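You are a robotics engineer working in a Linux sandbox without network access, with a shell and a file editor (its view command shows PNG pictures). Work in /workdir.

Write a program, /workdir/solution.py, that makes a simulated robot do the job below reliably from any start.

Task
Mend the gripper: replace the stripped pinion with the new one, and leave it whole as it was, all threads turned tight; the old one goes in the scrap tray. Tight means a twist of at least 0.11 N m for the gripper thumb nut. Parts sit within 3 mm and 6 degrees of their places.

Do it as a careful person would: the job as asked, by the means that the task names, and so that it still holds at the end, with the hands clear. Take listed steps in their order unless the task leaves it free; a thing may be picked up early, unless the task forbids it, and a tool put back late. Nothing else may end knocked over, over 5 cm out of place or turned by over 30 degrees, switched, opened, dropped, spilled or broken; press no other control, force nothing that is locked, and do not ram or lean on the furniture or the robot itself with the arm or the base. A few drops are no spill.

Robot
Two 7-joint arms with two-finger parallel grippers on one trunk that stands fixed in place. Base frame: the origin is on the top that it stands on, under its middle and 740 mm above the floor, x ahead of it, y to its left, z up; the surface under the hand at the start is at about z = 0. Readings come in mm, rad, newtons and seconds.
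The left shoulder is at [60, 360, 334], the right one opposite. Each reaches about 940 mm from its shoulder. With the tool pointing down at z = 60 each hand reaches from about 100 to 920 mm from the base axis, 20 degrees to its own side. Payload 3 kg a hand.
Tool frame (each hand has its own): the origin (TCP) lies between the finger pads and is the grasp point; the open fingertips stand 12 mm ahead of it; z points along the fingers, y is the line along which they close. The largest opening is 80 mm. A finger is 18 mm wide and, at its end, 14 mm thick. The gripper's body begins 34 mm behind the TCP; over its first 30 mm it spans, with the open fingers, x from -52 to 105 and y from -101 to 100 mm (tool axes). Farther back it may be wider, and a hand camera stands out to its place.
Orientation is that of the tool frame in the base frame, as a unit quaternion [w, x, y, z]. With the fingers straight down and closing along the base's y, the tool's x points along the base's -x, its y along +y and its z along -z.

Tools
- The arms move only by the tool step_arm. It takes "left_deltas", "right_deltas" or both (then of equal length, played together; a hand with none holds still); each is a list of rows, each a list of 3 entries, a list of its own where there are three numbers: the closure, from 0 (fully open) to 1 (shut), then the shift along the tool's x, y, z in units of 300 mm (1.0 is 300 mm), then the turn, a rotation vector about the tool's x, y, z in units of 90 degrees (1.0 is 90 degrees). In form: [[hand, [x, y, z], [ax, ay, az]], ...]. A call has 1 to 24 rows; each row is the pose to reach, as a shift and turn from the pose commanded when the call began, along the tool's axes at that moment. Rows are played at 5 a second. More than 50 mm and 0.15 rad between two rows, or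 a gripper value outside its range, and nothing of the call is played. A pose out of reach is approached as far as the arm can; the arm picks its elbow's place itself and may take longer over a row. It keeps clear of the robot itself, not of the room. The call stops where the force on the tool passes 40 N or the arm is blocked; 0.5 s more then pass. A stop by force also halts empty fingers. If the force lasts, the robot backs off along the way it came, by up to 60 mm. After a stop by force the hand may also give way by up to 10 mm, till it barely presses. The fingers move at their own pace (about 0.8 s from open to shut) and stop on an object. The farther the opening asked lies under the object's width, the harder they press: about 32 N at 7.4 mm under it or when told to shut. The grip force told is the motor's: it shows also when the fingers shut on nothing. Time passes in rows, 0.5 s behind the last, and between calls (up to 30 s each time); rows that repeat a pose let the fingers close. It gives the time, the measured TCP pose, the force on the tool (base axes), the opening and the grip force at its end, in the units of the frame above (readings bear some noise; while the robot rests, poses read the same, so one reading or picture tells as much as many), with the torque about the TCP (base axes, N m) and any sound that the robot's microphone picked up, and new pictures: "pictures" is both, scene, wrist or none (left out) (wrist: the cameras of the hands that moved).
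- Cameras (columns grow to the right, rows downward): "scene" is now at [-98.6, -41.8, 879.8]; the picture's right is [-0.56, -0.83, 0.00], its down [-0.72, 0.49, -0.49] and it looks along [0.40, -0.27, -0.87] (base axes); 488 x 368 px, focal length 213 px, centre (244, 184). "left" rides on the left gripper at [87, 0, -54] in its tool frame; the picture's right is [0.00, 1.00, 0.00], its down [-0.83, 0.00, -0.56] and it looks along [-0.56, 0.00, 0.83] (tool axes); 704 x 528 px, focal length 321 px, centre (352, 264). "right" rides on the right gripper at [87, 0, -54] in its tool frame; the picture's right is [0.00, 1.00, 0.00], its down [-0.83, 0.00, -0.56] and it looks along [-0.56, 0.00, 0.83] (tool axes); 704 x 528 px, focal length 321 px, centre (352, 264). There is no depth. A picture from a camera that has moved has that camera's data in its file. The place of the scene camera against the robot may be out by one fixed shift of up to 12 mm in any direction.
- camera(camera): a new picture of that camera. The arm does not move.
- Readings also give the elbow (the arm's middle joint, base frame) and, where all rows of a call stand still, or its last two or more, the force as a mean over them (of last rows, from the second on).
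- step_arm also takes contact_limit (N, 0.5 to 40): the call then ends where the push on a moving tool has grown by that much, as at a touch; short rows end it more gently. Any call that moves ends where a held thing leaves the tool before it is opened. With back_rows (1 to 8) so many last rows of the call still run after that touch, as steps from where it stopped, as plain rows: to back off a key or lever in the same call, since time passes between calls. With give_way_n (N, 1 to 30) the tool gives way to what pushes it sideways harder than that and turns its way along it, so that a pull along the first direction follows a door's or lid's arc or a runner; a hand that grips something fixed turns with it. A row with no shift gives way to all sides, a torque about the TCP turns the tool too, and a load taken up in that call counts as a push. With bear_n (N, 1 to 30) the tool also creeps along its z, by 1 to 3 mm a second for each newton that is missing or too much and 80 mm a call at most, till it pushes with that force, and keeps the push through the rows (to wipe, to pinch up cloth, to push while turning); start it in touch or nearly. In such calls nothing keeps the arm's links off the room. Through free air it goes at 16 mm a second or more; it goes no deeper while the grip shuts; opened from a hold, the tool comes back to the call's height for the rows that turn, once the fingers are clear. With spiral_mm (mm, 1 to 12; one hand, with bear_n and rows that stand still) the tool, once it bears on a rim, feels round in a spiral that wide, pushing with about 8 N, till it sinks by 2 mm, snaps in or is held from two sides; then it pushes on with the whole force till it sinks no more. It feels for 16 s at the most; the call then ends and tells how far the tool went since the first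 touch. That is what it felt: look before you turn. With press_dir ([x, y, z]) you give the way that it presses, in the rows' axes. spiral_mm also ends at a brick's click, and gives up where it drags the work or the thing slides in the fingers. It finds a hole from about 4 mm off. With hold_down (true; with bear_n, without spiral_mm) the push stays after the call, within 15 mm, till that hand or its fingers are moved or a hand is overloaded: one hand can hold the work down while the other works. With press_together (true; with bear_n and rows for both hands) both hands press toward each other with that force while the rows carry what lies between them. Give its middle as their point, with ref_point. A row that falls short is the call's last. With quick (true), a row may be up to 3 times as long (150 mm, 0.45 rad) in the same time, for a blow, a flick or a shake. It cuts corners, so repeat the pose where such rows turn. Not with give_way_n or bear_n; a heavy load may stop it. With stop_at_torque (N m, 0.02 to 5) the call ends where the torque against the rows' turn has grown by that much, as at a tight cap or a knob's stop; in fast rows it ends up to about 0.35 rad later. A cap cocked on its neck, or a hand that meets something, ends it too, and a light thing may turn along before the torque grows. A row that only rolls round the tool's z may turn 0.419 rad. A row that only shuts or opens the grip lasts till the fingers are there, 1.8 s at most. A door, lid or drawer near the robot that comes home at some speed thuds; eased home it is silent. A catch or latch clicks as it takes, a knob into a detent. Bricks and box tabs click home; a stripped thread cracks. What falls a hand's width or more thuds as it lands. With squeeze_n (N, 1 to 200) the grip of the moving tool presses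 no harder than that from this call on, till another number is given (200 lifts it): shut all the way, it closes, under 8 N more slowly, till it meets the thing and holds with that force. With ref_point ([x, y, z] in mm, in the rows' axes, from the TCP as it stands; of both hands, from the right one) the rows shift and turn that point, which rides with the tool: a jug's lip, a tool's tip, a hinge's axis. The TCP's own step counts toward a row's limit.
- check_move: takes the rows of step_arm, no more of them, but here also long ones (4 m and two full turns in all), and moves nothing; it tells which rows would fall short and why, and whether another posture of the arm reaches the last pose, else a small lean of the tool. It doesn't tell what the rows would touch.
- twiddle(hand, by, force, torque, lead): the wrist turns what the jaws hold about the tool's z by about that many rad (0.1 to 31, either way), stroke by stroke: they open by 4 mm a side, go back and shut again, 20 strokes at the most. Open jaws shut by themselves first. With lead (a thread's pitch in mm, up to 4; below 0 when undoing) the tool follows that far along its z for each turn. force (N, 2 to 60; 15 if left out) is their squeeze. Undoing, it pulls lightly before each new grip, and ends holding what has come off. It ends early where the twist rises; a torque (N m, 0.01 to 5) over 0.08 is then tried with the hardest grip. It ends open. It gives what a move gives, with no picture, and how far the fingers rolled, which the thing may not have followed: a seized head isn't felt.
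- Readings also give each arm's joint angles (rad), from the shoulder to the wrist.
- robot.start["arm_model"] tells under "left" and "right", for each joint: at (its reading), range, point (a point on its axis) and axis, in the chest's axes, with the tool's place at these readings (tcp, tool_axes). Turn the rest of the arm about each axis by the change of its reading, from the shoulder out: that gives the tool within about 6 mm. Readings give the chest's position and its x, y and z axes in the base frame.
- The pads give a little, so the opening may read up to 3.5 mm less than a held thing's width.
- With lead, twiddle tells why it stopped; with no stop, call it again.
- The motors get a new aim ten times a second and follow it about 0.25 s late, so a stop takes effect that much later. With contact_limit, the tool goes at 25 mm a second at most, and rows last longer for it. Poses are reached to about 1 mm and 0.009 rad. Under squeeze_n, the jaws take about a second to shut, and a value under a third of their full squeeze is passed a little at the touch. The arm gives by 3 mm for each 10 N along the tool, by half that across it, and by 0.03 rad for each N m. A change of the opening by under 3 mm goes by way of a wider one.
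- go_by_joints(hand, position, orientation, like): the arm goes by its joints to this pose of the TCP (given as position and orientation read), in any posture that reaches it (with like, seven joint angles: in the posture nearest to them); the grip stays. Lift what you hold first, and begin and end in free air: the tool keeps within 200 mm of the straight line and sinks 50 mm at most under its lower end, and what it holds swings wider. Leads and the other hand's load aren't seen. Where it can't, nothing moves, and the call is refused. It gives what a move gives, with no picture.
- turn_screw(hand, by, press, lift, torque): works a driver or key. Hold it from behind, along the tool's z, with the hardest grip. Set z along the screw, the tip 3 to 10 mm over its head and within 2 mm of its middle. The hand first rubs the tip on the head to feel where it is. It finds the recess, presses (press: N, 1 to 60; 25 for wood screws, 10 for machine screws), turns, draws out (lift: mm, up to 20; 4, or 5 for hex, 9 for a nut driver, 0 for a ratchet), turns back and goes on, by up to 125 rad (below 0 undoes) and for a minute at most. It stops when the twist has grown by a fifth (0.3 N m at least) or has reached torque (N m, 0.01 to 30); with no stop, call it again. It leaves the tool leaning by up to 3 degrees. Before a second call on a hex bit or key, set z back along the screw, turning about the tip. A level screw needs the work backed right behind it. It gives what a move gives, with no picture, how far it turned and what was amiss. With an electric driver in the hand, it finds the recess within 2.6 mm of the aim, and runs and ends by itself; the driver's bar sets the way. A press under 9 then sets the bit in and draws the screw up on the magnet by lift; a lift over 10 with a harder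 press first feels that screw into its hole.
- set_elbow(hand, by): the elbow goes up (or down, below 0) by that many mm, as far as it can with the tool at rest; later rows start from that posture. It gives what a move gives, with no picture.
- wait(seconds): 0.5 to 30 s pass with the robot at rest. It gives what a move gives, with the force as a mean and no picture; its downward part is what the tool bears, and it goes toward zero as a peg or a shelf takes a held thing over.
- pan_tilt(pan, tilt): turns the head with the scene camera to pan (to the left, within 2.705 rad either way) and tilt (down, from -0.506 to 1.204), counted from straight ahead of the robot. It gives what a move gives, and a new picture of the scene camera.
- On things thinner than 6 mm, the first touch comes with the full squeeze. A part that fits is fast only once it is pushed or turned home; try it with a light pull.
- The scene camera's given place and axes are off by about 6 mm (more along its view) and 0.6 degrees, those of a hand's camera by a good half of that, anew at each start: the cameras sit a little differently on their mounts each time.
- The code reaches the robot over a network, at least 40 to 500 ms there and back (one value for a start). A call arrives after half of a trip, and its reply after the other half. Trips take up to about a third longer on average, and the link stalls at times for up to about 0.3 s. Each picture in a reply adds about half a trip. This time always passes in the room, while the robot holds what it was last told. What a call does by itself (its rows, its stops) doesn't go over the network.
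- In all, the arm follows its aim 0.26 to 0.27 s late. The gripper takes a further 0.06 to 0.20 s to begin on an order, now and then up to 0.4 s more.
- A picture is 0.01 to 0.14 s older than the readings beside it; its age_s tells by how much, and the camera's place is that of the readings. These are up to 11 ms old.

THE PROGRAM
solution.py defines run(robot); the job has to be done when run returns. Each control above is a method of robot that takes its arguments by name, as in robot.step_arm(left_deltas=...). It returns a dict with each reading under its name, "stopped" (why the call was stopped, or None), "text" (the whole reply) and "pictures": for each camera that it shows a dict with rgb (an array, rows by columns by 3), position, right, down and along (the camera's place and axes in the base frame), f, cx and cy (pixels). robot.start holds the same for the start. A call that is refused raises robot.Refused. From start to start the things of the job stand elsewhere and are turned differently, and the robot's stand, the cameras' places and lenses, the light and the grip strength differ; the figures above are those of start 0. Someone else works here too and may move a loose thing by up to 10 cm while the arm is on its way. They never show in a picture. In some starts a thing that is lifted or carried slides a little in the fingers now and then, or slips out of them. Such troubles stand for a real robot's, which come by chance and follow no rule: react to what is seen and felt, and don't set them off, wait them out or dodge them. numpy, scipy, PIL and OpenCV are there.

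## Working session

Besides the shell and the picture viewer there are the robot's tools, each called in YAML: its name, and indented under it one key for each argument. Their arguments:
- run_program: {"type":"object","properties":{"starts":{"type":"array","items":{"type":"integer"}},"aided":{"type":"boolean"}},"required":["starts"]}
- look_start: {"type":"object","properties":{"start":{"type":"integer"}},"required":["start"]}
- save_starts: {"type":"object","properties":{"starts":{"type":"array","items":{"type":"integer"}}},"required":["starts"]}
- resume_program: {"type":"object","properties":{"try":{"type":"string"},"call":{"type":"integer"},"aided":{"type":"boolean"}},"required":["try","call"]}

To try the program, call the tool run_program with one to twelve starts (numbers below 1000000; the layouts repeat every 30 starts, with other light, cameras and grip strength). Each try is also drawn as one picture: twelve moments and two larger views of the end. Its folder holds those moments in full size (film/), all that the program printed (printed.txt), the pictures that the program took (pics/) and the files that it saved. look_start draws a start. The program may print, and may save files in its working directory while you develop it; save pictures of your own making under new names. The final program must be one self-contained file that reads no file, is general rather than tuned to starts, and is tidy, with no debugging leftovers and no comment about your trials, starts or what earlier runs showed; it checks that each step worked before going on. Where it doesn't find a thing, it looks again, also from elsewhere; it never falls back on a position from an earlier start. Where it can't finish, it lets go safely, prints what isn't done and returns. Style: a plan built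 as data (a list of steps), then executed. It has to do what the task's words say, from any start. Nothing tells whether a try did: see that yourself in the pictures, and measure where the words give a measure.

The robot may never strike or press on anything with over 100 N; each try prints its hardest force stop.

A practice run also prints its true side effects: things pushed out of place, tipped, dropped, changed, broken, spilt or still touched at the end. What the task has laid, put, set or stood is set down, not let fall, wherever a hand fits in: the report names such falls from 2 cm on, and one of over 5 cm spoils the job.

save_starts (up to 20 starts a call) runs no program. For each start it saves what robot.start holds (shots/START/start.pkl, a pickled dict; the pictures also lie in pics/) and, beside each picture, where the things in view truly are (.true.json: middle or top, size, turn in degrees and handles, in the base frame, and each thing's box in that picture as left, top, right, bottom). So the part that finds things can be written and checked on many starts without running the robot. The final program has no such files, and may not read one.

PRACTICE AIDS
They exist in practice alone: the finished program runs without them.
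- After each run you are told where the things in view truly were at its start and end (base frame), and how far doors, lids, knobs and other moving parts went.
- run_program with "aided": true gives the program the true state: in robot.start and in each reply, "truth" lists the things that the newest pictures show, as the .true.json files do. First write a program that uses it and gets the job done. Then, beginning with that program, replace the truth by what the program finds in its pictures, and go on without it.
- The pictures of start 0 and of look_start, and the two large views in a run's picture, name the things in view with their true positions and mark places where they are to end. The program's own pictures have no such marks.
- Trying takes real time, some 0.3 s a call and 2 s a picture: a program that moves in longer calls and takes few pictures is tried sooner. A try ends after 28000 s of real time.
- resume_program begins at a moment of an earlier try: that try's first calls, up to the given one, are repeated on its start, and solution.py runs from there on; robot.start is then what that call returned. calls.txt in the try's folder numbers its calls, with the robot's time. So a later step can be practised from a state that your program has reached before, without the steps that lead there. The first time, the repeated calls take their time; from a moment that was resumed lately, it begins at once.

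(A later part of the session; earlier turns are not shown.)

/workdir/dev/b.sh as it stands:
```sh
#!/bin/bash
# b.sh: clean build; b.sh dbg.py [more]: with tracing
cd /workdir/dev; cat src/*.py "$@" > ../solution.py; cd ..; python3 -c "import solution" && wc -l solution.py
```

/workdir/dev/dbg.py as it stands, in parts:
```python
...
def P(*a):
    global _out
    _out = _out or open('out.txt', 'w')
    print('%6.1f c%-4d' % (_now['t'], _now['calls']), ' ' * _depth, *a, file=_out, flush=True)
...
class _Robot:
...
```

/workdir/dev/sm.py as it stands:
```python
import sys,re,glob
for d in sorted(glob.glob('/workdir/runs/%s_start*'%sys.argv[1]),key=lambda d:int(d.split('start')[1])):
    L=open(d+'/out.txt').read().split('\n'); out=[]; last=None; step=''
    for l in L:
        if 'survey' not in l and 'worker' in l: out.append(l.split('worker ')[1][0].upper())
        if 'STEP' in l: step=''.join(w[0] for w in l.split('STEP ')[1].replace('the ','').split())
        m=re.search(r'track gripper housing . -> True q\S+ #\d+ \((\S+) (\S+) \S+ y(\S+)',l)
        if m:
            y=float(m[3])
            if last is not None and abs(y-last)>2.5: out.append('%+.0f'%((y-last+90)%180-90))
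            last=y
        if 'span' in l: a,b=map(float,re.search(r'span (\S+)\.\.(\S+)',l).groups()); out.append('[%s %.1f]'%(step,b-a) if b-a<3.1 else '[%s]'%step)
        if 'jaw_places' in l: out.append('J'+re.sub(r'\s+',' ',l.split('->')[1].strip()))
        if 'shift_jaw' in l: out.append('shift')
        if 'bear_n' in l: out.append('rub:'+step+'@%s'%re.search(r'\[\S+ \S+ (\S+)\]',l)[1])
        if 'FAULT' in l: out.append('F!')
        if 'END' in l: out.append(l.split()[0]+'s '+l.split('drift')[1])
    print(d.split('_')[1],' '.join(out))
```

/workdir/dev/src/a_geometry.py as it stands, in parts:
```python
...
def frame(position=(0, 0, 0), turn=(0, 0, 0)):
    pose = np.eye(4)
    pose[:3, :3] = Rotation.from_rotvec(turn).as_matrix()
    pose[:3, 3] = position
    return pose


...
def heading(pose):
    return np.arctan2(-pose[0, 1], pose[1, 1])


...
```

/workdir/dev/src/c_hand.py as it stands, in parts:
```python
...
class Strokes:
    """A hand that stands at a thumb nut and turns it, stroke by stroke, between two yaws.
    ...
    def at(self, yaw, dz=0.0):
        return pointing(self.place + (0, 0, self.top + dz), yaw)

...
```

run_program:
  starts: [33,44,58,64,43,37,40,41,45,49,57,47]
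  aided: true

```text
start 33: the program ran to its end; ended at 691 s after 779 calls; force stops 2, the hardest at 40 N; side effects: none; picture: runs/022_start33/film.png
truly, at the start (base frame, mm): gripper housing middle [317.0, 46.0, 33.0], turned -77.0 degrees; gripper jaw middle [312.0, 31.0, 65.0], turned -77.0 degrees; gripper jaw middle [322.0, 61.0, 65.0], turned 103.0 degrees; pinion middle [313.0, 392.0, 12.0], turned 135.0 degrees; bearing bridge middle [317.0, 46.0, 51.0], turned -77.0 degrees; gripper thumb nut middle [278.0, 37.0, 63.0], turned -77.0 degrees; grip scrap tray top [389.0, -225.0, 4.0], turned -95.0 degrees; gripper leaflet middle [591.0, 64.0, 133.0], turned -83.0 degrees; scrap tray middle [389.0, -225.0, 12.0], turned -95.0 degrees; pinion board middle [370.0, 282.0, 7.0], turned -94.0 degrees
truly, at the end (base frame, mm): gripper housing middle [310.0, 64.0, 33.0], turned -76.0 degrees; gripper jaw middle [305.0, 48.0, 65.0], turned -76.0 degrees; gripper jaw middle [313.0, 77.0, 65.0], turned 101.0 degrees; pinion middle [313.0, 392.0, 12.0], turned 135.0 degrees; bearing bridge middle [159.0, -122.0, 4.0], turned 23.0 degrees; gripper thumb nut middle [310.0, -118.0, 8.0], turned 142.0 degrees; gripper thumb nut middle [159.0, 60.0, 8.0], turned -136.0 degrees; stripped pinion middle [389.0, -225.0, 16.0], turned -47.0 degrees; grip scrap tray top [389.0, -225.0, 4.0], turned -95.0 degrees; scrap tray middle [389.0, -225.0, 12.0], turned -95.0 degrees
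Could not take off the first thumb nut: stopped in row 8 (right hand): the force on the tool passed its limit at 40 N (the readings are from
Could not take off the second thumb nut: stopped in row 4 (right hand): the force on the tool passed its limit at 40 N (the readings are from
Could not take off the bearing bridge: the fingers met something on their way down
Could not put in the new pinion: there is no way to look there
Could not put in the new pinion: there is no way to look there
Could not put in the new pinion: there is no way to look there
Could not put in the new pinion: there is no way to look there
Could not put in the new pinion: there is no way to look there
Not done: put in the new pinion; put on the bearing bridge; screw on the first thumb nut; screw on the second thumb nut; tighten the first thumb nut; tighten the second thumb nut; leave the jaws as they were; check the mended gripper; take the hands away

start 44: the program ran to its end; ended at 1894 s after 1439 calls; force stops 0; side effects: none; picture: runs/022_start44/film.png
truly, at the start (base frame, mm): gripper housing middle [405.0, -162.0, 33.0], turned -96.0 degrees; gripper jaw middle [396.0, -174.0, 65.0], turned -96.0 degrees; gripper jaw middle [414.0, -149.0, 65.0], turned 84.0 degrees; pinion middle [405.0, 135.0, 20.0], turned -91.0 degrees; bearing bridge middle [405.0, -162.0, 51.0], turned -96.0 degrees; grip scrap tray top [387.0, -382.0, 4.0], turned -114.0 degrees; scrap tray middle [387.0, -382.0, 12.0], turned -114.0 degrees; gripper leaflet middle [576.0, -206.0, 133.0], turned -90.0 degrees; pinion board middle [371.0, 130.0, 7.0], turned -96.0 degrees
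truly, at the end (base frame, mm): gripper housing middle [407.0, -174.0, 33.0], turned -91.0 degrees; gripper jaw middle [399.0, -187.0, 65.0], turned -91.0 degrees; gripper jaw middle [415.0, -161.0, 65.0], turned 88.0 degrees; pinion middle [408.0, -174.0, 48.0], turned -62.0 degrees; bearing bridge middle [408.0, -174.0, 51.0], turned -91.0 degrees; gripper thumb nut middle [367.0, -173.0, 63.0], turned 80.0 degrees; gripper thumb nut middle [447.0, -174.0, 63.0], turned -167.0 degrees; stripped pinion middle [394.0, -367.0, 16.0], turned -51.0 degrees; grip scrap tray top [387.0, -382.0, 4.0], turned -114.0 degrees; pinion board middle [371.0, 130.0, 7.0], turned -96.0 degrees
The gripper is mended, and the stripped pinion is in the scrap tray.

start 58: the program ran to its end; ended at 1121 s after 800 calls; force stops 0; side effects: none; picture: runs/022_start58/film.png
truly, at the start (base frame, mm): gripper housing middle [316.0, -118.0, 33.0], turned -89.0 degrees; gripper jaw middle [308.0, -131.0, 65.0], turned -89.0 degrees; gripper jaw middle [324.0, -104.0, 65.0], turned 91.0 degrees; pinion middle [323.0, 143.0, 17.0], turned -67.0 degrees; bearing bridge middle [316.0, -118.0, 51.0], turned -89.0 degrees; grip scrap tray top [320.0, -403.0, 4.0], turned -82.0 degrees; gripper leaflet middle [579.0, -216.0, 133.0], turned -75.0 degrees; scrap tray middle [320.0, -403.0, 12.0], turned -82.0 degrees; pinion board middle [370.0, 107.0, 7.0], turned -113.0 degrees
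truly, at the end (base frame, mm): gripper housing middle [320.0, -129.0, 33.0], turned -91.0 degrees; gripper jaw middle [313.0, -143.0, 65.0], turned -91.0 degrees; gripper jaw middle [328.0, -116.0, 65.0], turned 89.0 degrees; pinion middle [321.0, -130.0, 48.0], turned -92.0 degrees; bearing bridge middle [321.0, -129.0, 51.0], turned -91.0 degrees; gripper thumb nut middle [280.0, -129.0, 63.0], turned 11.0 degrees; gripper thumb nut middle [360.0, -130.0, 63.0], turned 88.0 degrees; stripped pinion middle [319.0, -406.0, 16.0], turned -56.0 degrees; grip scrap tray top [320.0, -403.0, 4.0], turned -82.0 degrees; pinion board middle [370.0, 107.0, 7.0], turned -113.0 degrees
The gripper is mended, and the stripped pinion is in the scrap tray.

start 64: the program ran to its end; ended at 1421 s after 978 calls; force stops 0; side effects: none; picture: runs/022_start64/film.png
truly, at the start (base frame, mm): gripper housing middle [209.0, -229.0, 33.0], turned -95.0 degrees; gripper jaw middle [200.0, -242.0, 65.0], turned -95.0 degrees; gripper jaw middle [218.0, -216.0, 65.0], turned 85.0 degrees; pinion middle [258.0, -16.0, 12.0], turned 122.0 degrees; bearing bridge middle [209.0, -229.0, 51.0], turned -95.0 degrees; gripper thumb nut middle [249.0, -232.0, 63.0], turned -95.0 degrees; stripped pinion middle [209.0, -229.0, 48.0], turned -95.0 degrees; grip scrap tray top [286.0, -404.0, 4.0], turned -62.0 degrees; gripper leaflet middle [527.0, -102.0, 133.0], turned -88.0 degrees; scrap tray middle [286.0, -404.0, 12.0], turned -62.0 degrees; pinion board middle [321.0, 88.0, 7.0], turned -82.0 degrees
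truly, at the end (base frame, mm): gripper housing middle [206.0, -247.0, 33.0], turned -94.0 degrees; gripper jaw middle [198.0, -260.0, 65.0], turned -95.0 degrees; gripper jaw middle [215.0, -235.0, 65.0], turned 86.0 degrees; pinion middle [206.0, -247.0, 48.0], turned 114.0 degrees; bearing bridge middle [207.0, -247.0, 51.0], turned -94.0 degrees; gripper thumb nut middle [166.0, -244.0, 63.0], turned 48.0 degrees; gripper thumb nut middle [246.0, -250.0, 63.0], turned 76.0 degrees; stripped pinion middle [293.0, -418.0, 16.0], turned -96.0 degrees; grip scrap tray top [286.0, -404.0, 4.0], turned -62.0 degrees; pinion board middle [321.0, 88.0, 7.0], turned -82.0 degrees
The gripper is mended, and the stripped pinion is in the scrap tray.

start 43: the program ran to its end; ended at 257 s after 261 calls; force stops 0; side effects: none; picture: runs/022_start43/film.png
truly, at the start (base frame, mm): gripper housing middle [123.0, 126.0, 33.0], turned -146.0 degrees; gripper jaw middle [107.0, 125.0, 65.0], turned -146.0 degrees; gripper jaw middle [139.0, 127.0, 65.0], turned 34.0 degrees; pinion middle [414.0, 248.0, 12.0], turned 130.0 degrees; bearing bridge middle [123.0, 126.0, 51.0], turned -146.0 degrees; grip scrap tray top [362.0, 102.0, 4.0], turned -78.0 degrees; gripper leaflet middle [591.0, 205.0, 133.0], turned -95.0 degrees; pinion board middle [362.0, 426.0, 7.0], turned -59.0 degrees; scrap tray middle [362.0, 102.0, 12.0], turned -78.0 degrees
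truly, at the end (base frame, mm): gripper housing middle [125.0, 128.0, 33.0], turned -147.0 degrees; gripper jaw middle [110.0, 128.0, 65.0], turned -148.0 degrees; gripper jaw middle [140.0, 129.0, 65.0], turned 33.0 degrees; pinion middle [414.0, 248.0, 12.0], turned 130.0 degrees; bearing bridge middle [125.0, 128.0, 51.0], turned -147.0 degrees; gripper thumb nut middle [103.0, 162.0, 65.0], turned -134.0 degrees; gripper thumb nut middle [146.0, 95.0, 63.0], turned -147.0 degrees; stripped pinion middle [125.0, 129.0, 48.0], turned -147.0 degrees; grip scrap tray top [362.0, 102.0, 4.0], turned -78.0 degrees
Could not take off the first thumb nut: a pose was out of reach
Could not take off the first thumb nut: a pose was out of reach
Could not take off the first thumb nut: a pose was out of reach
Could not take off the first thumb nut: a pose was out of reach
Could not take off the first thumb nut: a pose was out of reach
Not done: take off the first thumb nut; take off the second thumb nut; take off the bearing bridge; put the stripped pinion in the scrap tray; line up the jaws; put in the new pinion; put on the bearing bridge; screw on the first thumb nut; screw on the second thumb nut; tighten the first thumb nut; tighten the second thumb nut; leave the jaws as they were; check the mended gripper; take the hands away

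start 37: the program ran to its end; ended at 1212 s after 711 calls; force stops 0; side effects: none; picture: runs/022_start37/film.png
truly, at the start (base frame, mm): gripper housing middle [337.0, 62.0, 33.0], turned -112.0 degrees; gripper jaw middle [325.0, 52.0, 65.0], turned -112.0 degrees; gripper jaw middle [350.0, 71.0, 65.0], turned 68.0 degrees; pinion middle [147.0, 83.0, 12.0], turned -45.0 degrees; bearing bridge middle [337.0, 62.0, 51.0], turned -112.0 degrees; grip scrap tray top [255.0, -108.0, 4.0], turned -30.0 degrees; gripper leaflet middle [555.0, 12.0, 133.0], turned -89.0 degrees; pinion board middle [301.0, 231.0, 7.0], turned -115.0 degrees
truly, at the end (base frame, mm): gripper housing middle [343.0, 63.0, 33.0], turned -110.0 degrees; gripper jaw middle [332.0, 54.0, 65.0], turned -112.0 degrees; gripper jaw middle [355.0, 72.0, 65.0], turned 70.0 degrees; pinion middle [343.0, 63.0, 48.0], turned -26.0 degrees; bearing bridge middle [343.0, 63.0, 51.0], turned -111.0 degrees; gripper thumb nut middle [305.0, 77.0, 63.0], turned 68.0 degrees; gripper thumb nut middle [380.0, 49.0, 63.0], turned 30.0 degrees; stripped pinion middle [255.0, -108.0, 16.0], turned -90.0 degrees; grip scrap tray top [255.0, -108.0, 4.0], turned -30.0 degrees; scrap tray middle [255.0, -108.0, 12.0], turned -30.0 degrees
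The gripper is mended, and the stripped pinion is in the scrap tray.

start 40: the program ran to its end; ended at 1024 s after 726 calls; force stops 0; side effects: none; picture: runs/022_start40/film.png
truly, at the start (base frame, mm): gripper housing middle [329.0, 56.0, 33.0], turned -73.0 degrees; gripper jaw middle [325.0, 41.0, 65.0], turned -73.0 degrees; gripper jaw middle [333.0, 71.0, 65.0], turned 107.0 degrees; pinion middle [197.0, 106.0, 12.0], turned -105.0 degrees; bearing bridge middle [329.0, 56.0, 51.0], turned -73.0 degrees; grip scrap tray top [292.0, -160.0, 4.0], turned -57.0 degrees; gripper leaflet middle [547.0, 37.0, 133.0], turned -86.0 degrees; pinion board middle [296.0, 337.0, 7.0], turned -79.0 degrees
truly, at the end (base frame, mm): gripper housing middle [341.0, 53.0, 33.0], turned -70.0 degrees; gripper jaw middle [339.0, 37.0, 65.0], turned -70.0 degrees; gripper jaw middle [344.0, 67.0, 65.0], turned 110.0 degrees; pinion middle [341.0, 53.0, 48.0], turned -42.0 degrees; bearing bridge middle [341.0, 53.0, 51.0], turned -70.0 degrees; gripper thumb nut middle [304.0, 39.0, 63.0], turned 87.0 degrees; gripper thumb nut middle [379.0, 67.0, 63.0], turned 89.0 degrees; stripped pinion middle [293.0, -159.0, 16.0], turned -59.0 degrees; grip scrap tray top [292.0, -160.0, 4.0], turned -57.0 degrees; scrap tray middle [292.0, -160.0, 12.0], turned -57.0 degrees
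The gripper is mended, and the stripped pinion is in the scrap tray.

start 41: the program ran to its end; ended at 1476 s after 737 calls; force stops 0; side effects: none; picture: runs/022_start41/film.png
truly, at the start (base frame, mm): gripper housing middle [322.0, -161.0, 33.0], turned -144.0 degrees; gripper jaw middle [307.0, -162.0, 65.0], turned -144.0 degrees; gripper jaw middle [338.0, -159.0, 65.0], turned 36.0 degrees; bearing bridge middle [322.0, -161.0, 51.0], turned -144.0 degrees; gripper thumb nut middle [346.0, -193.0, 63.0], turned -144.0 degrees; grip scrap tray top [323.0, -404.0, 4.0], turned -61.0 degrees; gripper leaflet middle [550.0, -230.0, 133.0], turned -90.0 degrees; scrap tray middle [323.0, -404.0, 12.0], turned -61.0 degrees; pinion board middle [306.0, 85.0, 7.0], turned -74.0 degrees
truly, at the end (base frame, mm): gripper housing middle [316.0, -170.0, 33.0], turned -141.0 degrees; gripper jaw middle [301.0, -171.0, 65.0], turned -141.0 degrees; gripper jaw middle [330.0, -168.0, 65.0], turned 39.0 degrees; pinion middle [316.0, -170.0, 48.0], turned -114.0 degrees; bearing bridge middle [316.0, -170.0, 51.0], turned -141.0 degrees; gripper thumb nut middle [291.0, -138.0, 63.0], turned 79.0 degrees; gripper thumb nut middle [417.0, -48.0, 8.0], turned 15.0 degrees; stripped pinion middle [324.0, -404.0, 16.0], turned -140.0 degrees; grip scrap tray top [323.0, -404.0, 4.0], turned -61.0 degrees; gripper leaflet middle [550.0, -230.0, 133.0], turned -90.0 degrees; scrap tray middle [323.0, -404.0, 12.0], turned -61.0 degrees
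Could not screw on the second thumb nut: the second thumb nut cannot be picked up
Could not screw on the second thumb nut: the second thumb nut cannot be picked up
Could not screw on the second thumb nut: the second thumb nut cannot be picked up
Could not screw on the second thumb nut: the second thumb nut cannot be picked up
Could not screw on the second thumb nut: the second thumb nut cannot be picked up
Not done: screw on the second thumb nut; tighten the first thumb nut; tighten the second thumb nut; leave the jaws as they were; check the mended gripper; take the hands away

start 45: the program ran to its end; ended at 1190 s after 775 calls; force stops 0; side effects: none; picture: runs/022_start45/film.png
truly, at the start (base frame, mm): gripper housing middle [309.0, -292.0, 33.0], turned -127.0 degrees; gripper jaw middle [295.0, -298.0, 65.0], turned -127.0 degrees; gripper jaw middle [324.0, -286.0, 65.0], turned 53.0 degrees; pinion middle [417.0, -92.0, 12.0], turned -154.0 degrees; bearing bridge middle [309.0, -292.0, 51.0], turned -127.0 degrees; gripper thumb nut middle [277.0, -268.0, 63.0], turned -127.0 degrees; gripper thumb nut middle [341.0, -316.0, 63.0], turned -127.0 degrees; stripped pinion middle [309.0, -292.0, 48.0], turned -127.0 degrees; grip scrap tray top [400.0, -499.0, 4.0], turned -110.0 degrees; gripper leaflet middle [573.0, -166.0, 133.0], turned -93.0 degrees; scrap tray middle [400.0, -499.0, 12.0], turned -110.0 degrees; pinion board middle [353.0, 36.0, 7.0], turned -89.0 degrees
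truly, at the end (base frame, mm): gripper housing middle [304.0, -296.0, 33.0], turned -129.0 degrees; gripper jaw middle [290.0, -301.0, 65.0], turned -130.0 degrees; gripper jaw middle [319.0, -290.0, 65.0], turned 51.0 degrees; pinion middle [304.0, -295.0, 48.0], turned 107.0 degrees; bearing bridge middle [304.0, -296.0, 51.0], turned -129.0 degrees; gripper thumb nut middle [273.0, -270.0, 63.0], turned -149.0 degrees; gripper thumb nut middle [336.0, -321.0, 63.0], turned -20.0 degrees; stripped pinion middle [399.0, -500.0, 16.0], turned -109.0 degrees; grip scrap tray top [400.0, -499.0, 4.0], turned -110.0 degrees; pinion board middle [353.0, 36.0, 7.0], turned -89.0 degrees
The gripper is mended, and the stripped pinion is in the scrap tray.

start 49: the program ran to its end; ended at 1327 s after 1037 calls; force stops 3, the hardest at 40 N; side effects: none; picture: runs/022_start49/film.png
truly, at the start (base frame, mm): gripper housing middle [228.0, 35.0, 33.0], turned -92.0 degrees; gripper jaw middle [220.0, 22.0, 65.0], turned -92.0 degrees; gripper jaw middle [236.0, 48.0, 65.0], turned 88.0 degrees; pinion middle [380.0, 92.0, 12.0], turned 136.0 degrees; bearing bridge middle [228.0, 35.0, 51.0], turned -92.0 degrees; gripper thumb nut middle [188.0, 36.0, 63.0], turned -92.0 degrees; gripper thumb nut middle [268.0, 34.0, 63.0], turned -92.0 degrees; grip scrap tray top [251.0, -155.0, 4.0], turned -102.0 degrees; gripper leaflet middle [556.0, 144.0, 133.0], turned -95.0 degrees; pinion board middle [293.0, 325.0, 7.0], turned -118.0 degrees
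truly, at the end (base frame, mm): gripper housing middle [237.0, 49.0, 33.0], turned -92.0 degrees; gripper jaw middle [228.0, 36.0, 65.0], turned -92.0 degrees; gripper jaw middle [245.0, 63.0, 65.0], turned 88.0 degrees; pinion middle [237.0, 49.0, 48.0], turned -154.0 degrees; bearing bridge middle [236.0, 49.0, 51.0], turned -92.0 degrees; gripper thumb nut middle [197.0, 50.0, 63.0], turned 174.0 degrees; gripper thumb nut middle [277.0, 48.0, 63.0], turned -93.0 degrees; stripped pinion middle [255.0, -137.0, 16.0], turned -82.0 degrees; grip scrap tray top [251.0, -155.0, 4.0], turned -102.0 degrees; scrap tray middle [251.0, -155.0, 12.0], turned -102.0 degrees
Could not take off the first thumb nut: stopped in row 2 (right hand): the force on the tool passed its limit at 40 N (the readings are from
Could not take off the second thumb nut: stopped in row 4 (right hand): the force on the tool passed its limit at 40 N (the readings are from
Could not screw on the second thumb nut: there is no room for the second thumb nut
Could not free the hand: there is no room for the second thumb nut
Could not free the hand: there is no room for the second thumb nut
Could not free the hand: there is no room for the second thumb nut
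Could not screw on the second thumb nut: stopped in row 4 (right hand): the force on the tool passed its limit at 40 N (the readings are from
The gripper is mended, and the stripped pinion is in the scrap tray.

start 57: the program ran to its end; ended at 1058 s after 759 calls; force stops 0; side effects: none; picture: runs/022_start57/film.png
truly, at the start (base frame, mm): gripper housing middle [360.0, -152.0, 33.0], turned -124.0 degrees; gripper jaw middle [346.0, -159.0, 65.0], turned -124.0 degrees; gripper jaw middle [375.0, -146.0, 65.0], turned 56.0 degrees; pinion middle [330.0, 140.0, 20.0], turned -109.0 degrees; bearing bridge middle [360.0, -152.0, 51.0], turned -124.0 degrees; gripper thumb nut middle [327.0, -130.0, 63.0], turned -124.0 degrees; gripper thumb nut middle [394.0, -175.0, 63.0], turned -124.0 degrees; grip scrap tray top [344.0, -410.0, 4.0], turned -76.0 degrees; gripper leaflet middle [595.0, -76.0, 133.0], turned -88.0 degrees; scrap tray middle [344.0, -410.0, 12.0], turned -76.0 degrees; pinion board middle [345.0, 110.0, 7.0], turned -87.0 degrees
truly, at the end (base frame, mm): gripper housing middle [363.0, -152.0, 33.0], turned -126.0 degrees; gripper jaw middle [348.0, -159.0, 65.0], turned -127.0 degrees; gripper jaw middle [376.0, -146.0, 65.0], turned 54.0 degrees; pinion middle [362.0, -152.0, 48.0], turned -127.0 degrees; bearing bridge middle [363.0, -152.0, 51.0], turned -126.0 degrees; gripper thumb nut middle [330.0, -128.0, 63.0], turned 33.0 degrees; gripper thumb nut middle [395.0, -175.0, 63.0], turned 35.0 degrees; stripped pinion middle [339.0, -394.0, 16.0], turned -139.0 degrees; grip scrap tray top [344.0, -410.0, 4.0], turned -76.0 degrees; pinion board middle [345.0, 110.0, 7.0], turned -87.0 degrees
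Could not put the stripped pinion in the scrap tray: a pose was out of reach
Could not put the stripped pinion in the scrap tray: a pose was out of reach
The gripper is mended, and the stripped pinion is in the scrap tray.

start 47: the program ran to its end; ended at 236 s after 226 calls; force stops 0; side effects: none; picture: runs/022_start47/film.png
truly, at the start (base frame, mm): gripper housing middle [211.0, -191.0, 33.0], turned -95.0 degrees; gripper jaw middle [202.0, -204.0, 65.0], turned -95.0 degrees; gripper jaw middle [220.0, -178.0, 65.0], turned 85.0 degrees; pinion middle [321.0, -89.0, 12.0], turned -143.0 degrees; bearing bridge middle [211.0, -191.0, 51.0], turned -95.0 degrees; grip scrap tray top [294.0, -393.0, 4.0], turned -112.0 degrees; scrap tray middle [294.0, -393.0, 12.0], turned -112.0 degrees; gripper leaflet middle [521.0, -269.0, 133.0], turned -86.0 degrees
truly, at the end (base frame, mm): gripper housing middle [214.0, -194.0, 33.0], turned -97.0 degrees; gripper jaw middle [204.0, -207.0, 65.0], turned -97.0 degrees; gripper jaw middle [223.0, -182.0, 65.0], turned 83.0 degrees; pinion middle [321.0, -89.0, 12.0], turned -143.0 degrees; bearing bridge middle [214.0, -194.0, 51.0], turned -97.0 degrees; gripper thumb nut middle [174.0, -190.0, 65.0], turned -81.0 degrees; gripper thumb nut middle [254.0, -199.0, 63.0], turned -97.0 degrees; stripped pinion middle [214.0, -194.0, 48.0], turned -97.0 degrees; grip scrap tray top [294.0, -393.0, 4.0], turned -112.0 degrees; pinion board middle [271.0, 128.0, 7.0], turned -108.0 degrees
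Could not take off the first thumb nut: a pose was out of reach
Could not take off the first thumb nut: a pose was out of reach
Could not take off the first thumb nut: a pose was out of reach
Could not take off the first thumb nut: a pose was out of reach
Could not free the hand: a pose was out of reach
Could not take off the first thumb nut: a pose was out of reach
Not done: take off the first thumb nut; take off the second thumb nut; take off the bearing bridge; put the stripped pinion in the scrap tray; line up the jaws; put in the new pinion; put on the bearing bridge; screw on the first thumb nut; screw on the second thumb nut; tighten the first thumb nut; tighten the second thumb nut; leave the jaws as they were; check the mended gripper; take the hands away
```

```bash
cd /workdir; python3 dev/sm.py 022; for s in 43 47; do echo == $s; grep -v "   x " runs/022_start$s/out.txt | sed -n 9,40p | cut -c1-200; done
```

```text
start33 R J[ 0.2 -0.3] [toftn] F! [toftn] +26 [tostn] F! [tostn] +9 F! J[-3.2 -3.1] shift -19 J[-3.4 -3.3] shift -17 J[-0.5 -3. ] shift J[-0.6 -0.4] F! F! F! F! F! 691.3s  (18.9 2.9 0.0 y1.1 t0)
start37 R J[-0.1 -0.1] [toftn] +6 [tostn 2.4] J[-1.2 -0.1] rub:pobb@61.7 rub:softn@76.1 [softn] -3 [sostn 2.4] [tftn] [tstn 2.4] J[-0.8 -1.9] shift -6 J[-1. -1.2] 1212.3s  (3.6 -4.6 0.0 y1.7 t0)
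start40 R J[ 0.2 -0.3] [toftn] [tostn] +6 J[ 0.1 -0.4] rub:pinp@62.1 rub:softn@76.9 [softn] -5 [sostn 2.4] [tftn] [tstn 1.4] J[-0.8 -1.8] shift J[-0.6 -0.3] 1023.9s  (-6.6 -10.9 0.0 y3.5 t0)
start41 L J[-0.1 -0.2] [toftn] [tostn] +16 J[ 0.7 -0.8] shift -14 J[ 0.6 -0.8] rub:pinp@71.0 rub:pinp@62.5 [softn] F! F! F! F! F! 1475.7s  (-9.8 -4.2 0.0 y2.3 t0)
start43 R J[-0.2 0.3] [toftn] F! [toftn] F! [toftn] F! [toftn] F! [toftn] F! 257.1s  (3.3 0.2 0.0 y-1.1 t0)
start44 L J[-0.1 -0.3] [toftn] [tostn 0.6] +13 J[1.7 0.7] shift -11 J[1.6 0.8] shift J[-0.4 0.9] shift J[-0.4 -1.1] rub:pinp@62.9 rub:pobb@62.7 [softn] [sostn 0.6] +4 [tftn] [tstn 0.6] J[-0. -1.6] shift J[-0.5 1.1] shift J[-0.6 -0.5] 1893.5s  (-12.1 -3.7 0.0 y5.4 t0)
start45 L J[0. 0.1] [toftn] [tostn] +9 J[-0.4 -0.5] rub:pinp@63.1 rub:pobb@61.8 rub:softn@76.7 [softn] -7 [sostn] -7 [tftn] [tstn] J[-2.3 -0.3] shift J[-0.4 -0.2] 1190.0s  (-5.4 1.9 0.0 y-1.9 t0)
start47 L J[ 0. -0.3] [toftn] F! [toftn] F! [toftn] F! [toftn] F! F! [toftn] F! 236.4s  (-1.2 -2.2 0.0 y-2.1 t0)
start49 R J[-0. -0.1] [toftn] F! [toftn] +8 [tostn] F! [tostn] J[-1.9 -1.7] shift -9 J[-1.5 -1.7] shift J[-1.6 -0.1] shift J[-1. 0.] rub:softn@76.7 [softn] F! F! F! F! -8 [sostn] F! -9 [sostn] [tftn] [tstn] J[-4. -5.] shift +17 J[-4.1 -3.9] shift J[ 0.1 -2. ] shift J[ 0.2 -0.6] 1326.5s  (15.0 -8.1 0.0 y0.2 t0)
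start57 L J[-0.6 0.3] [toftn] [tostn] +6 F! F! J[-0.7 0.1] [softn] -4 [sostn] -4 [tftn] [tstn] -3 J[-1.4 0.2] 1057.8s  (1.7 -1.2 0.0 y-2.0 t0)
start58 L J[-0. 0.2] [toftn] [tostn] +16 J[-1.2 -0.5] shift -14 J[ 0. -0.6] rub:pinp@62.4 [softn] rub:sostn@76.2 [sostn] [tftn] [tstn] J[-2.6 -1.2] shift J[-0. -1.1] shift J[-0. -0.2] 1121.0s  (-11.9 -4.4 0.0 y-1.6 t0)
start64 L J[ 0. -0.1] [toftn 1.4] -10 [tostn] +6 J[-1.5 -0.3] shift J[-0.3 -0.3] [softn 1.4] -4 [sostn] [tftn 1.4] [tstn] +6 J[-0.6 0.4] 1420.9s  (-18.3 2.0 0.0 y0.3 t0)
== 43
  50.4 c31     jaw_places  -> [-0.2  0.3] 
  50.4 c31    STEP take off the first thumb nut
  50.4 c31    remove first thumb nut
  50.4 c31     unscrew first thumb nut
  53.9 c34      track gripper housing . -> True q0.60 #11 (123.6 126.4 0.0 y34.0 t0) err[0.6 0.4 0. ] y-0 T0 jaws[-14.6, 13.1]
  53.9 c34      check_seat first thumb nut . -> -6.87 q0.79 #11 err[0.3 0.6 6. ] y0 T0
  65.8 c50      span 0.9..4.1 top 71.0 z 72.6
  77.3 c60      track gripper housing . -> True q0.41 #12 (124.7 126.3 0.0 y33.7 t0) err[0.7 0.3 0. ] y1 T0 jaws[-14.6, 12.3]
  82.9 c63         ! {}  [102.1, 160.6, 73.6] yaw 3.13 F [-0.1, -2.9, 15.6] w 23.2
  82.9 c63    FAULT take off the first thumb nut a pose was out of reach
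  82.9 c63    recover 
  86.5 c66    STEP take off the first thumb nut
  86.5 c66    remove first thumb nut
  86.5 c66     unscrew first thumb nut
  89.0 c69      track gripper housing . -> True q0.67 #13 (124.3 127.2 0.0 y33.3 t0) err[1.3 0.2 0. ] y0 T0 jaws[-15.1, 12.7]
  89.0 c69      check_seat first thumb nut . -> -5.94 q0.65 #13 err[0.3 0.6 6. ] y0 T0
 103.4 c93      span 1.1..4.3 top 71.1 z 72.7
 115.4 c104     track gripper housing . -> True q0.48 #14 (124.7 127.4 0.0 y33.3 t0) err[0.7 0.4 0. ] y0 T0 jaws[-14.7, 12.3]
 122.0 c108        ! {}  [101.2, 161.2, 72.0] yaw 3.07 F [-2.3, -3.5, 15.5] w 23.0
 122.0 c108   FAULT take off the first thumb nut a pose was out of reach
 122.0 c108   recover 
 126.1 c111   STEP take off the first thumb nut
 126.1 c111   remove first thumb nut
 126.1 c111    unscrew first thumb nut
 128.6 c114     track gripper housing . -> True q0.66 #15 (124.4 127.4 0.0 y32.8 t0) err[ 0.4  0.4 -0. ] y-0 T0 jaws[-14.0, 12.6]
 128.6 c114     check_seat first thumb nut . -> -5.66 q0.60 #15 err[0.7 0.  5.9] y0 T0
 147.0 c146     span 0.9..4.1 top 71.3 z 72.4
 160.8 c157     track gripper housing . -> True q0.40 #16 (124.3 127.9 0.0 y33.1 t0) err[ 1.3 -0.1 -0. ] y0 T0 jaws[-14.2, 12.4]
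 166.4 c160        ! {}  [102.0, 161.2, 73.2] yaw 3.08 F [-1.0, -3.7, 14.6] w 23.2
 166.4 c160   FAULT take off the first thumb nut a pose was out of reach
 166.4 c160   recover 
 170.1 c163   STEP take off the first thumb nut
== 47
  47.7 c31     jaw_places  -> [ 0.  -0.3] 
  47.7 c31    STEP take off the first thumb nut
  47.7 c31    remove first thumb nut
  47.7 c31     unscrew first thumb nut
  51.3 c36      track gripper housing . -> True q0.62 #11 (211.2 -190.7 0.0 y85.1 t0) err[ 0.2  0.3 -0. ] y0 T0 jaws[-14.0, 13.4]
  51.3 c36      check_seat first thumb nut . -> -6.24 q1.00 #11 err[0.4 0.7 5.9] y0 T0
  65.9 c56      span -3.0..0.2 top 71.0 z 72.8
  76.6 c66      track gripper housing . -> True q0.55 #12 (211.6 -190.2 0.0 y84.6 t0) err[ 0.6  0.8 -0. ] y-0 T0 jaws[-13.6, 13.1]
  82.9 c70         ! {}  [171.9, -188.1, 72.6] yaw -0.74 F [0.1, 2.3, 13.1] w 23.2
  82.9 c70    FAULT take off the first thumb nut a pose was out of reach
  82.9 c70    recover 
  86.1 c73    STEP take off the first thumb nut
  86.1 c73    remove first thumb nut
  86.1 c73     unscrew first thumb nut
  88.3 c76      track gripper housing . -> True q0.63 #13 (211.4 -190.9 0.0 y84.7 t0) err[-0.6  0.1 -0. ] y-0 T0 jaws[-13.9, 12.8]
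  88.3 c76      check_seat first thumb nut . -> -5.88 q1.00 #13 err[-0.4  0.7  5.9] y0 T0
  96.1 c88      span -3.0..0.2 top 71.1 z 72.8
 108.8 c99      track gripper housing . -> True q0.54 #14 (212.1 -190.9 0.0 y84.0 t0) err[ 0.1  0.1 -0. ] y-0 T0 jaws[-14.0, 12.8]
 114.5 c102        ! {}  [172.6, -188.5, 72.6] yaw -0.76 F [0.8, 3.2, 14.8] w 23.3
 114.5 c102   FAULT take off the first thumb nut a pose was out of reach
 114.5 c102   recover 
 117.7 c105   STEP take off the first thumb nut
 117.7 c105   remove first thumb nut
 117.7 c105    unscrew first thumb nut
 119.9 c108     track gripper housing . -> True q0.64 #15 (212.1 -191.3 0.0 y84.2 t0) err[ 0.1  0.7 -0. ] y0 T0 jaws[-14.5, 13.2]
 119.9 c108     check_seat first thumb nut . -> -5.53 q1.00 #15 err[0.3 0.7 5.9] y0 T0
 134.7 c128     span -3.0..0.2 top 71.5 z 73.9
 147.9 c139     track gripper housing . -> True q0.54 #16 (211.8 -191.5 0.0 y83.8 t0) err[-0.2  0.5 -0. ] y-0 T0 jaws[-14.4, 13.5]
 153.5 c142        ! {}  [172.6, -188.4, 73.9] yaw -0.76 F [-1.1, 3.6, 14.8] w 23.0
 153.5 c142   FAULT take off the first thumb nut a pose was out of reach
 153.5 c142   recover 
 157.2 c145   STEP take off the first thumb nut
```

```bash
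cd /workdir; grep -B6 -A3 "passed its limit" runs/022_start33/out.txt runs/022_start49/out.txt -h | grep -v "   x " | cut -c1-200; grep -A6 "STEP put in the new" runs/022_start33/out.txt | head -8 | cut -c1-220; head -3 runs/022_start33/out.txt; sed -n 95,104p runs/022_start43/calls.txt | cut -c1-400
```

```text
  49.1 c31     unscrew first thumb nut
  52.5 c34      track gripper housing . -> True q0.63 #11 (316.3 46.4 0.0 y102.7 t0) err[-0.7  0.4 -0. ] y-0 T0 jaws[-14.1, 13.0]
  52.5 c34      check_seat first thumb nut . -> -6.65 q0.73 #11 err[-0.7  0.7  5.9] y0 T0
  62.2 c49      span 1.1..4.3 top 71.0 z 73.3
  73.6 c58      track gripper housing . -> True q0.50 #12 (316.4 47.6 0.0 y102.5 t0) err[-0.6  0.6 -0. ] y-0 T0 jaws[-14.5, 12.9]
  94.0 c71         ! {} row 8 (right hand): the force on the tool passed it [277.0, 38.0, 71.9] yaw -2.36 F [-1.2, 0.3, -0.2] w 23.2
  94.0 c71    FAULT take off the first thumb nut stopped in row 8 (right hand): the force on the tool passed its limit at 40 N (the readings are from after the stop); the commanded pose is now the mea
  94.0 c71    recover 
  97.1 c74    STEP take off the first thumb nut
  97.1 c74    remove first thumb nut
--
 259.8 c184     track gripper housing . -> True q0.64 #17 (306.8 65.7 0.0 y128.0 t0) err[-0.2  0.7 -0. ] y-0 T0 jaws[-12.9, 11.8]
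 262.2 c187     track gripper housing . -> True q0.65 #18 (306.6 65.6 0.0 y128.0 t0) err[-0.4  0.6 -0. ] y-0 T0 jaws[-12.9, 11.8]
 262.2 c187     check_seat second thumb nut . -> -6.22 q0.94 #18 err[-0.8  0.2  5.9] y0 T0
 275.8 c207     span -0.4..2.8 top 71.0 z 72.7
 287.4 c218     track gripper housing . -> True q0.51 #19 (306.9 65.2 0.0 y129.8 t0) err[-0.1  0.2 -0. ] y-0 T0 jaws[-13.7, 12.6]
 319.6 c238        ! {} row 4 (right hand): the force on the tool passed it [336.9, 89.7, 72.3] yaw -0.35 F [-0.7, -0.7, 1.9] w 22.8
 319.6 c238   FAULT take off the second thumb nut stopped in row 4 (right hand): the force on the tool passed its limit at 40 N (the readings are from after the stop); the commanded pose is now the me
 319.6 c238   recover 
 322.9 c241   STEP take off the second thumb nut
 322.9 c241   remove second thumb nut
--
  45.3 c31    remove first thumb nut
  45.3 c31     unscrew first thumb nut
  48.3 c34      track gripper housing . -> True q0.61 #11 (228.4 35.5 0.0 y87.8 t0) err[ 0.4  0.5 -0. ] y-0 T0 jaws[-13.9, 12.7]
  48.3 c34      check_seat first thumb nut . -> -6.80 q0.75 #11 err[0.4 1.1 5.9] y0 T0
  61.9 c54      span 1.2..4.4 top 71.0 z 72.4
  68.7 c61         ! {} row 2 (right hand): the force on the tool passed it [188.5, 38.4, 71.0] yaw 2.65 F [-1.0, 0.4, 0.0] w 23.2
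  68.7 c61    FAULT take off the first thumb nut stopped in row 2 (right hand): the force on the tool passed its limit at 40 N (the readings are from after the stop); the commanded pose is now the mea
  68.7 c61    recover 
  71.7 c64    STEP take off the first thumb nut
  71.7 c64    remove first thumb nut
--
 244.4 c180    unscrew second thumb nut
 247.3 c183     track gripper housing . -> True q0.60 #16 (229.1 44.3 0.0 y95.7 t0) err[ 0.1  1.3 -0. ] y-0 T0 jaws[-14.6, 12.1]
 247.3 c183     check_seat second thumb nut . -> -6.13 q0.97 #16 err[0.9 1.2 5.9] y0 T0
 258.9 c199     span 1.1..4.3 top 71.0 z 73.3
 268.6 c208     track gripper housing . -> True q0.65 #17 (230.4 45.1 0.0 y96.5 t0) err[ 0.4  1.1 -0. ] y-0 T0 jaws[-15.2, 12.2]
 393.0 c274        ! {} row 4 (right hand): the force on the tool passed it [269.2, 49.1, 77.0] yaw 1.12 F [-0.6, 0.1, 0.9] w 22.3
 393.0 c274   FAULT take off the second thumb nut stopped in row 4 (right hand): the force on the tool passed its limit at 40 N (the readings are from after the stop); the commanded pose is now the me
 393.0 c274   recover 
 395.6 c277   STEP take off the second thumb nut
 395.6 c277   remove second thumb nut
--
 994.8 c767         ! {'contact_limit': 3} row 7 (right hand): the force on the tool changed b [276.3, 37.6, 76.7] yaw 0.89 F [-0.4, -1.0, 1.0] w 22.6
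 997.4 c769      let_go  -> None 
 999.5 c772    track gripper housing . -> True q0.68 #61 (237.0 44.6 0.0 y80.5 t0) err[ 1.   1.6 -0. ] y-0 T0 jaws[-10.1, 7.6]
 999.5 c772    check_seat second thumb nut . -> -0.36 q1.00 #61 err[ 0.4  1.  -0.1] y0 T0
1008.7 c787    span -0.5..2.7 top 76.6 z 78.9
1117.0 c848       ! {} row 4 (right hand): the force on the tool passed it [276.6, 38.0, 72.0] yaw 2.64 F [0.3, -0.4, 0.0] w 22.7
1117.0 c848   FAULT screw on the second thumb nut stopped in row 4 (right hand): the force on the tool passed its limit at 40 N (the readings are from after the stop); the commanded pose is now the me
1117.0 c848   recover 
1119.7 c851   STEP screw on the second thumb nut
1119.7 c851   run_down second thumb nut
 636.6 c478   STEP put in the new pinion
 636.6 c478   install new pinion
 636.6 c478    fetch new pinion
 636.6 c478     pick_up new pinion
 636.6 c478      find new pinion .
 636.6 c479           x right hand would fall short: row 12, 13, 14, 15, 16 (row 12: the arm would meet the other arm; short by 19.0 mm and 0.122 rad; ano
 636.6 c480           x right hand would fall short: row 10, 11, 12, 13 (row 10: the arm would meet the other arm; short by 9.0 mm and 0.052 rad; another 
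--
   0.0 c0     survey 
  14.4 c10     -> None ousing(319.7 50.7 0.0 y105.0 t0) p tray(391.2 -232.2 0.0 y90.0 t0) pinion(315.0 386.1 0.0 y15.0 t0) worker right
  14.4 c10    STEP note how the gripper stands
95 106.0 s step_arm
96 106.9 s step_arm
97 107.8 s step_arm
98 108.8 s step_arm
99 109.7 s step_arm
100 110.6 s step_arm
101 112.5 s step_arm
102 113.4 s step_arm
103 114.5 s step_arm
104 115.4 s step_arm
```

```bash
cd /workdir/dev; cat > v.py <<'EOF'

_st = _Robot.step_arm
_vb = [0]
def _st2(self, **k):
    r = _st(self, **k); side = 'left' if 'left_deltas' in k else 'right'; h = _job.hand
    if _vb[0]:
        w, x, y, z = r[side + '_orientation']; S = _vb[0]
        P('  .', len(k[side + '_deltas']), 'd%.1f top%.1f' % (S.depth, S.top), np.array(r[side + '_position']) - S.at(0)[:3, 3], 'yaw %.2f' % heading(frame(turn=Rotation.from_quat([x, y, z, w]).as_rotvec())), 'F', r[side + '_wrist_force'], 'w', r[side + '_grip_width'], r[side + '_grip_force'], r[side + '_joint angles'][:3],
          r['text'][:330].replace('\n', ' ') if 'out of reach' in r['text'] else '')
    return r
_Robot.step_arm = _st2
_stk = Strokes.stroke
def _stk2(self, *a, **k):
    _vb[0] = self; _now['k'] = _now.get('k', 0) + 1
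    if _now['k'] > _MAXS: raise SystemExit
    try: return _stk(self, *a, **k)
    finally: _vb[0] = 0
Strokes.stroke = _stk2
_MAXS = 6
_run2 = run
def run(robot):
    try: _run2(robot)
    except SystemExit: pass
EOF
echo "_RESUME=('022_start49',31,1)" > r.py; ./b.sh dbg.py v.py r.py
```

```text
1477 solution.py
```

resume_program:
  try: "022_start49"
  call: 31
  aided: true

```text
start 49: the program ran to its end; ended at 124 s after 60 calls; force stops 0; side effects: none; picture: runs/023_start49/film.png
truly, at the start (base frame, mm): gripper housing middle [228.0, 35.0, 33.0], turned -92.0 degrees; gripper jaw middle [220.0, 22.0, 65.0], turned -92.0 degrees; gripper jaw middle [236.0, 48.0, 65.0], turned 88.0 degrees; pinion middle [380.0, 92.0, 12.0], turned 136.0 degrees; bearing bridge middle [228.0, 35.0, 51.0], turned -92.0 degrees; gripper thumb nut middle [188.0, 36.0, 63.0], turned -92.0 degrees; gripper thumb nut middle [268.0, 34.0, 63.0], turned -92.0 degrees; grip scrap tray top [251.0, -155.0, 4.0], turned -102.0 degrees; gripper leaflet middle [556.0, 144.0, 133.0], turned -95.0 degrees; pinion board middle [293.0, 325.0, 7.0], turned -118.0 degrees
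truly, at the end (base frame, mm): gripper housing middle [228.0, 37.0, 33.0], turned -89.0 degrees; gripper jaw middle [221.0, 24.0, 65.0], turned -91.0 degrees; gripper jaw middle [236.0, 50.0, 65.0], turned 91.0 degrees; pinion middle [380.0, 92.0, 12.0], turned 136.0 degrees; bearing bridge middle [228.0, 37.0, 51.0], turned -89.0 degrees; gripper thumb nut middle [188.0, 37.0, 65.0], turned 117.0 degrees; gripper thumb nut middle [268.0, 38.0, 63.0], turned -89.0 degrees; stripped pinion middle [228.0, 37.0, 48.0], turned -89.0 degrees; scrap tray middle [251.0, -155.0, 12.0], turned -102.0 degrees; pinion board middle [293.0, 325.0, 7.0], turned -118.0 degrees; gripper leaflet middle [556.0, 144.0, 133.0], turned -95.0 degrees
```

```bash
cd /workdir; grep -v "   x " runs/023_start49/out.txt | cut -c8-200 | sed 's/   */ /g'; echo "_RESUME=('022_start47',31,1);_MAXS=2" > dev/r.py; dev/b.sh dbg.py v.py r.py
```

```text
c31 STEP take off the first thumb nut
c31 remove first thumb nut
c31 unscrew first thumb nut
c34 track gripper housing . -> True q0.62 #1 (228.6 35.4 0.0 y87.8 t0) err[ 0.6 0.4 -0. ] y-0 T0 jaws[-13.7, 12.9]
c34 check_seat first thumb nut . -> -7.02 q0.73 #1 err[0.6 0.9 5.9] y0 T0
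c54 span 1.2..4.4 top 71.0 z 72.2
c55 . 1 d2.5 top71.0 [ 0.3 -1.1 -1.2] yaw 2.62 F [0.7, -0.7, 1.5] w 31.8 0.0 [0.632, 0.253, 0.538] 
c56 . 4 d2.5 top71.0 [-0.1 -0.3 -1. ] yaw 2.62 F [0.1, -3.0, 6.6] w 23.0 24.9 [0.635, 0.253, 0.536] 
c57 . 1 d3.5 top71.0 [-0.1 -0.3 -1. ] yaw 2.62 F [-1.3, -3.3, 9.8] w 23.0 24.2 [0.635, 0.253, 0.536] 
c58 . 1 d4.5 top71.0 [-0.1 -0.3 -1. ] yaw 2.62 F [-0.3, -3.0, 9.9] w 23.0 23.9 [0.635, 0.253, 0.536] 
c59 . 1 d5.5 top71.0 [-0.1 -0.2 -1. ] yaw 2.62 F [-1.1, -5.2, 13.5] w 23.0 24.4 [0.635, 0.255, 0.536] 
c60 . 1 d6.1 top71.0 [-0.1 -0.2 -1.4] yaw 2.62 F [-1.6, -4.5, 15.1] w 23.3 24.2 [0.637, 0.255, 0.534] 
c61 . 6 d6.1 top71.0 [ 0.1 -0.1 -1.9] yaw 3.07 F [-1.1, -3.9, 13.3] w 23.2 24.9 [0.541, 0.276, 0.613] 
c62 . 1 d6.1 top71.1 [ 0.1 -0.6 -1. ] yaw 3.07 F [-0.1, -0.6, 0.1] w 23.2 24.2 [0.532, 0.272, 0.623] 
c63 . 1 d6.1 top71.1 [ 0.1 -0.4 0.1] yaw 3.07 F [0.6, -0.3, -0.6] w 31.0 0.1 [0.529, 0.269, 0.628] 
c64 track gripper housing . -> True q0.44 #2 (229.2 36.6 0.0 y87.5 t0) err[ 1.2 0.6 -0. ] y-1 T0 jaws[-14.0, 12.7]
c65 . 5 d6.1 top71.1 [-0.2 -0.2 0.4] yaw 1.28 F [-0.2, 0.6, 0.4] w 31.0 0.1 [0.885, 0.218, 0.323] 
c66 . 4 d6.1 top71.1 [ 0.1 0.6 -1.3] yaw 1.29 F [-2.8, -3.1, 11.5] w 22.6 24.1 [0.885, 0.227, 0.321] 
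c67 . 1 d6.9 top71.1 [ 0.1 0.6 -1.4] yaw 1.29 F [-2.7, -3.5, 13.3] w 22.6 23.7 [0.887, 0.225, 0.319] 
c68 . 1 d7.5 top71.1 [ 0.1 0.6 -1.4] yaw 1.29 F [-2.7, -4.1, 14.5] w 22.6 23.5 [0.887, 0.225, 0.318] 
c69 . 8 d7.5 top71.1 [ 0.3 -0.2 -1.8] yaw -1.89 F [-1.5, -5.4, 17.8] w 22.6 23.9 [0.244, 0.37, 0.864] 
c70 . 1 d7.5 top71.6 [-0.7 -0. -0.3] yaw -1.89 F [-0.5, 0.2, -1.4] w 22.6 23.7 [0.23, 0.368, 0.881] 
c71 . 1 d7.5 top71.6 [-0.9 -1.3 -0.7] yaw -1.89 F [0.3, -0.5, -0.5] w 30.8 0.1 [0.236, 0.365, 0.878] 
c72 . 8 d7.5 top71.6 [-0.3 -0.1 0.8] yaw 1.28 F [0.2, 0.1, 0.3] w 30.8 0.0 [0.836, 0.22, 0.367] 
c73 . 4 d7.5 top71.6 [ 0. 0.3 -0.9] yaw 1.29 F [-3.9, -2.3, 16.9] w 22.7 22.3 [0.838, 0.227, 0.361] 
c74 . 8 d7.5 top71.6 [-0.2 0.8 -1.4] yaw -1.89 F [0.6, -2.2, 19.9] w 22.7 22.5 [0.213, 0.387, 0.895] 
c75 . 1 d7.5 top72.1 [-0.2 -0.1 0.4] yaw -1.89 F [0.2, 0.1, -0.4] w 22.7 22.8 [0.19, 0.382, 0.918] 
c76 . 1 d7.5 top72.1 [-0.2 0.2 1.1] yaw -1.89 F [0.6, -0.1, -0.7] w 30.7 0.0 [0.188, 0.38, 0.922] 
c77 . 8 d7.5 top72.1 [ 0.5 -1.2 0.9] yaw 1.28 F [-0.6, -0.6, -0.1] w 30.7 0.0 [0.803, 0.218, 0.394] 
c78 . 4 d7.5 top72.1 [ 0.8 -0. -0.9] yaw 1.29 F [-3.7, -4.2, 16.2] w 22.6 28.2 [0.808, 0.227, 0.387] 
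c79 . 8 d7.5 top72.1 [ 0.6 0.3 -1.3] yaw -1.89 F [0.6, -1.8, 20.6] w 22.6 28.1 [0.192, 0.393, 0.913] 
c80 . 1 d7.5 top72.6 [-0.2 -0.6 -1.8] yaw -1.89 F [-0.9, 0.0, -3.1] w 22.6 28.0 [0.185, 0.391, 0.92] 
c81 . 1 d7.5 top72.6 [-0.3 -0.7 -0.4] yaw -1.89 F [-0.4, 0.2, 0.1] w 30.9 0.0 [0.18, 0.389, 0.925] 
c82 . 8 d7.5 top72.6 [-0.8 -0.2 0.1] yaw 1.28 F [0.0, -0.6, -0.8] w 30.9 0.2 [0.791, 0.223, 0.407] 
c83 . 4 d7.5 top72.6 [-0.4 0.6 -1.7] yaw 1.29 F [-1.6, -2.5, 17.1] w 22.7 27.6 [0.798, 0.229, 0.398] 
c84 . 8 d7.5 top72.6 [-0.2 0.3 -1.7] yaw -1.88 F [-1.0, -5.8, 21.4] w 22.7 28.2 [0.169, 0.403, 0.934] 
c85 . 1 d7.5 top73.0 [-0.3 -0. -1.4] yaw -1.88 F [-0.3, 0.7, 0.2] w 22.7 28.2 [0.157, 0.405, 0.944] 
c86 . 1 d7.5 top73.0 [ 0.1 0.4 -0.7] yaw -1.88 F [-0.4, -0.3, 0.3] w 30.8 0.0 [0.155, 0.405, 0.948] 
c87 . 8 d7.5 top73.0 [-0.2 -1. -0.8] yaw 1.29 F [0.9, -1.3, -0.6] w 30.8 0.1 [0.764, 0.225, 0.428] 
c88 . 4 d7.5 top73.0 [-0.1 0.9 -2.3] yaw 1.29 F [-0.8, -4.6, 17.7] w 22.6 27.6 [0.775, 0.232, 0.415] 
c89 . 8 d7.5 top73.0 [ 0.2 3.1 -1.6] yaw -1.89 F [-0.6, 0.8, 16.9] w 22.6 28.2 [0.157, 0.419, 0.948] 
c90 . 1 d7.5 top73.5 [-0.3 0.5 0.2] yaw -1.89 F [-0.4, 0.1, -0.3] w 22.6 28.3 [0.133, 0.412, 0.972] 
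c91 . 1 d7.5 top73.5 [-0.5 -0.4 0. ] yaw -1.89 F [-0.5, 1.2, -0.3] w 30.6 0.1 [0.131, 0.41, 0.972] 
1477 solution.py
```

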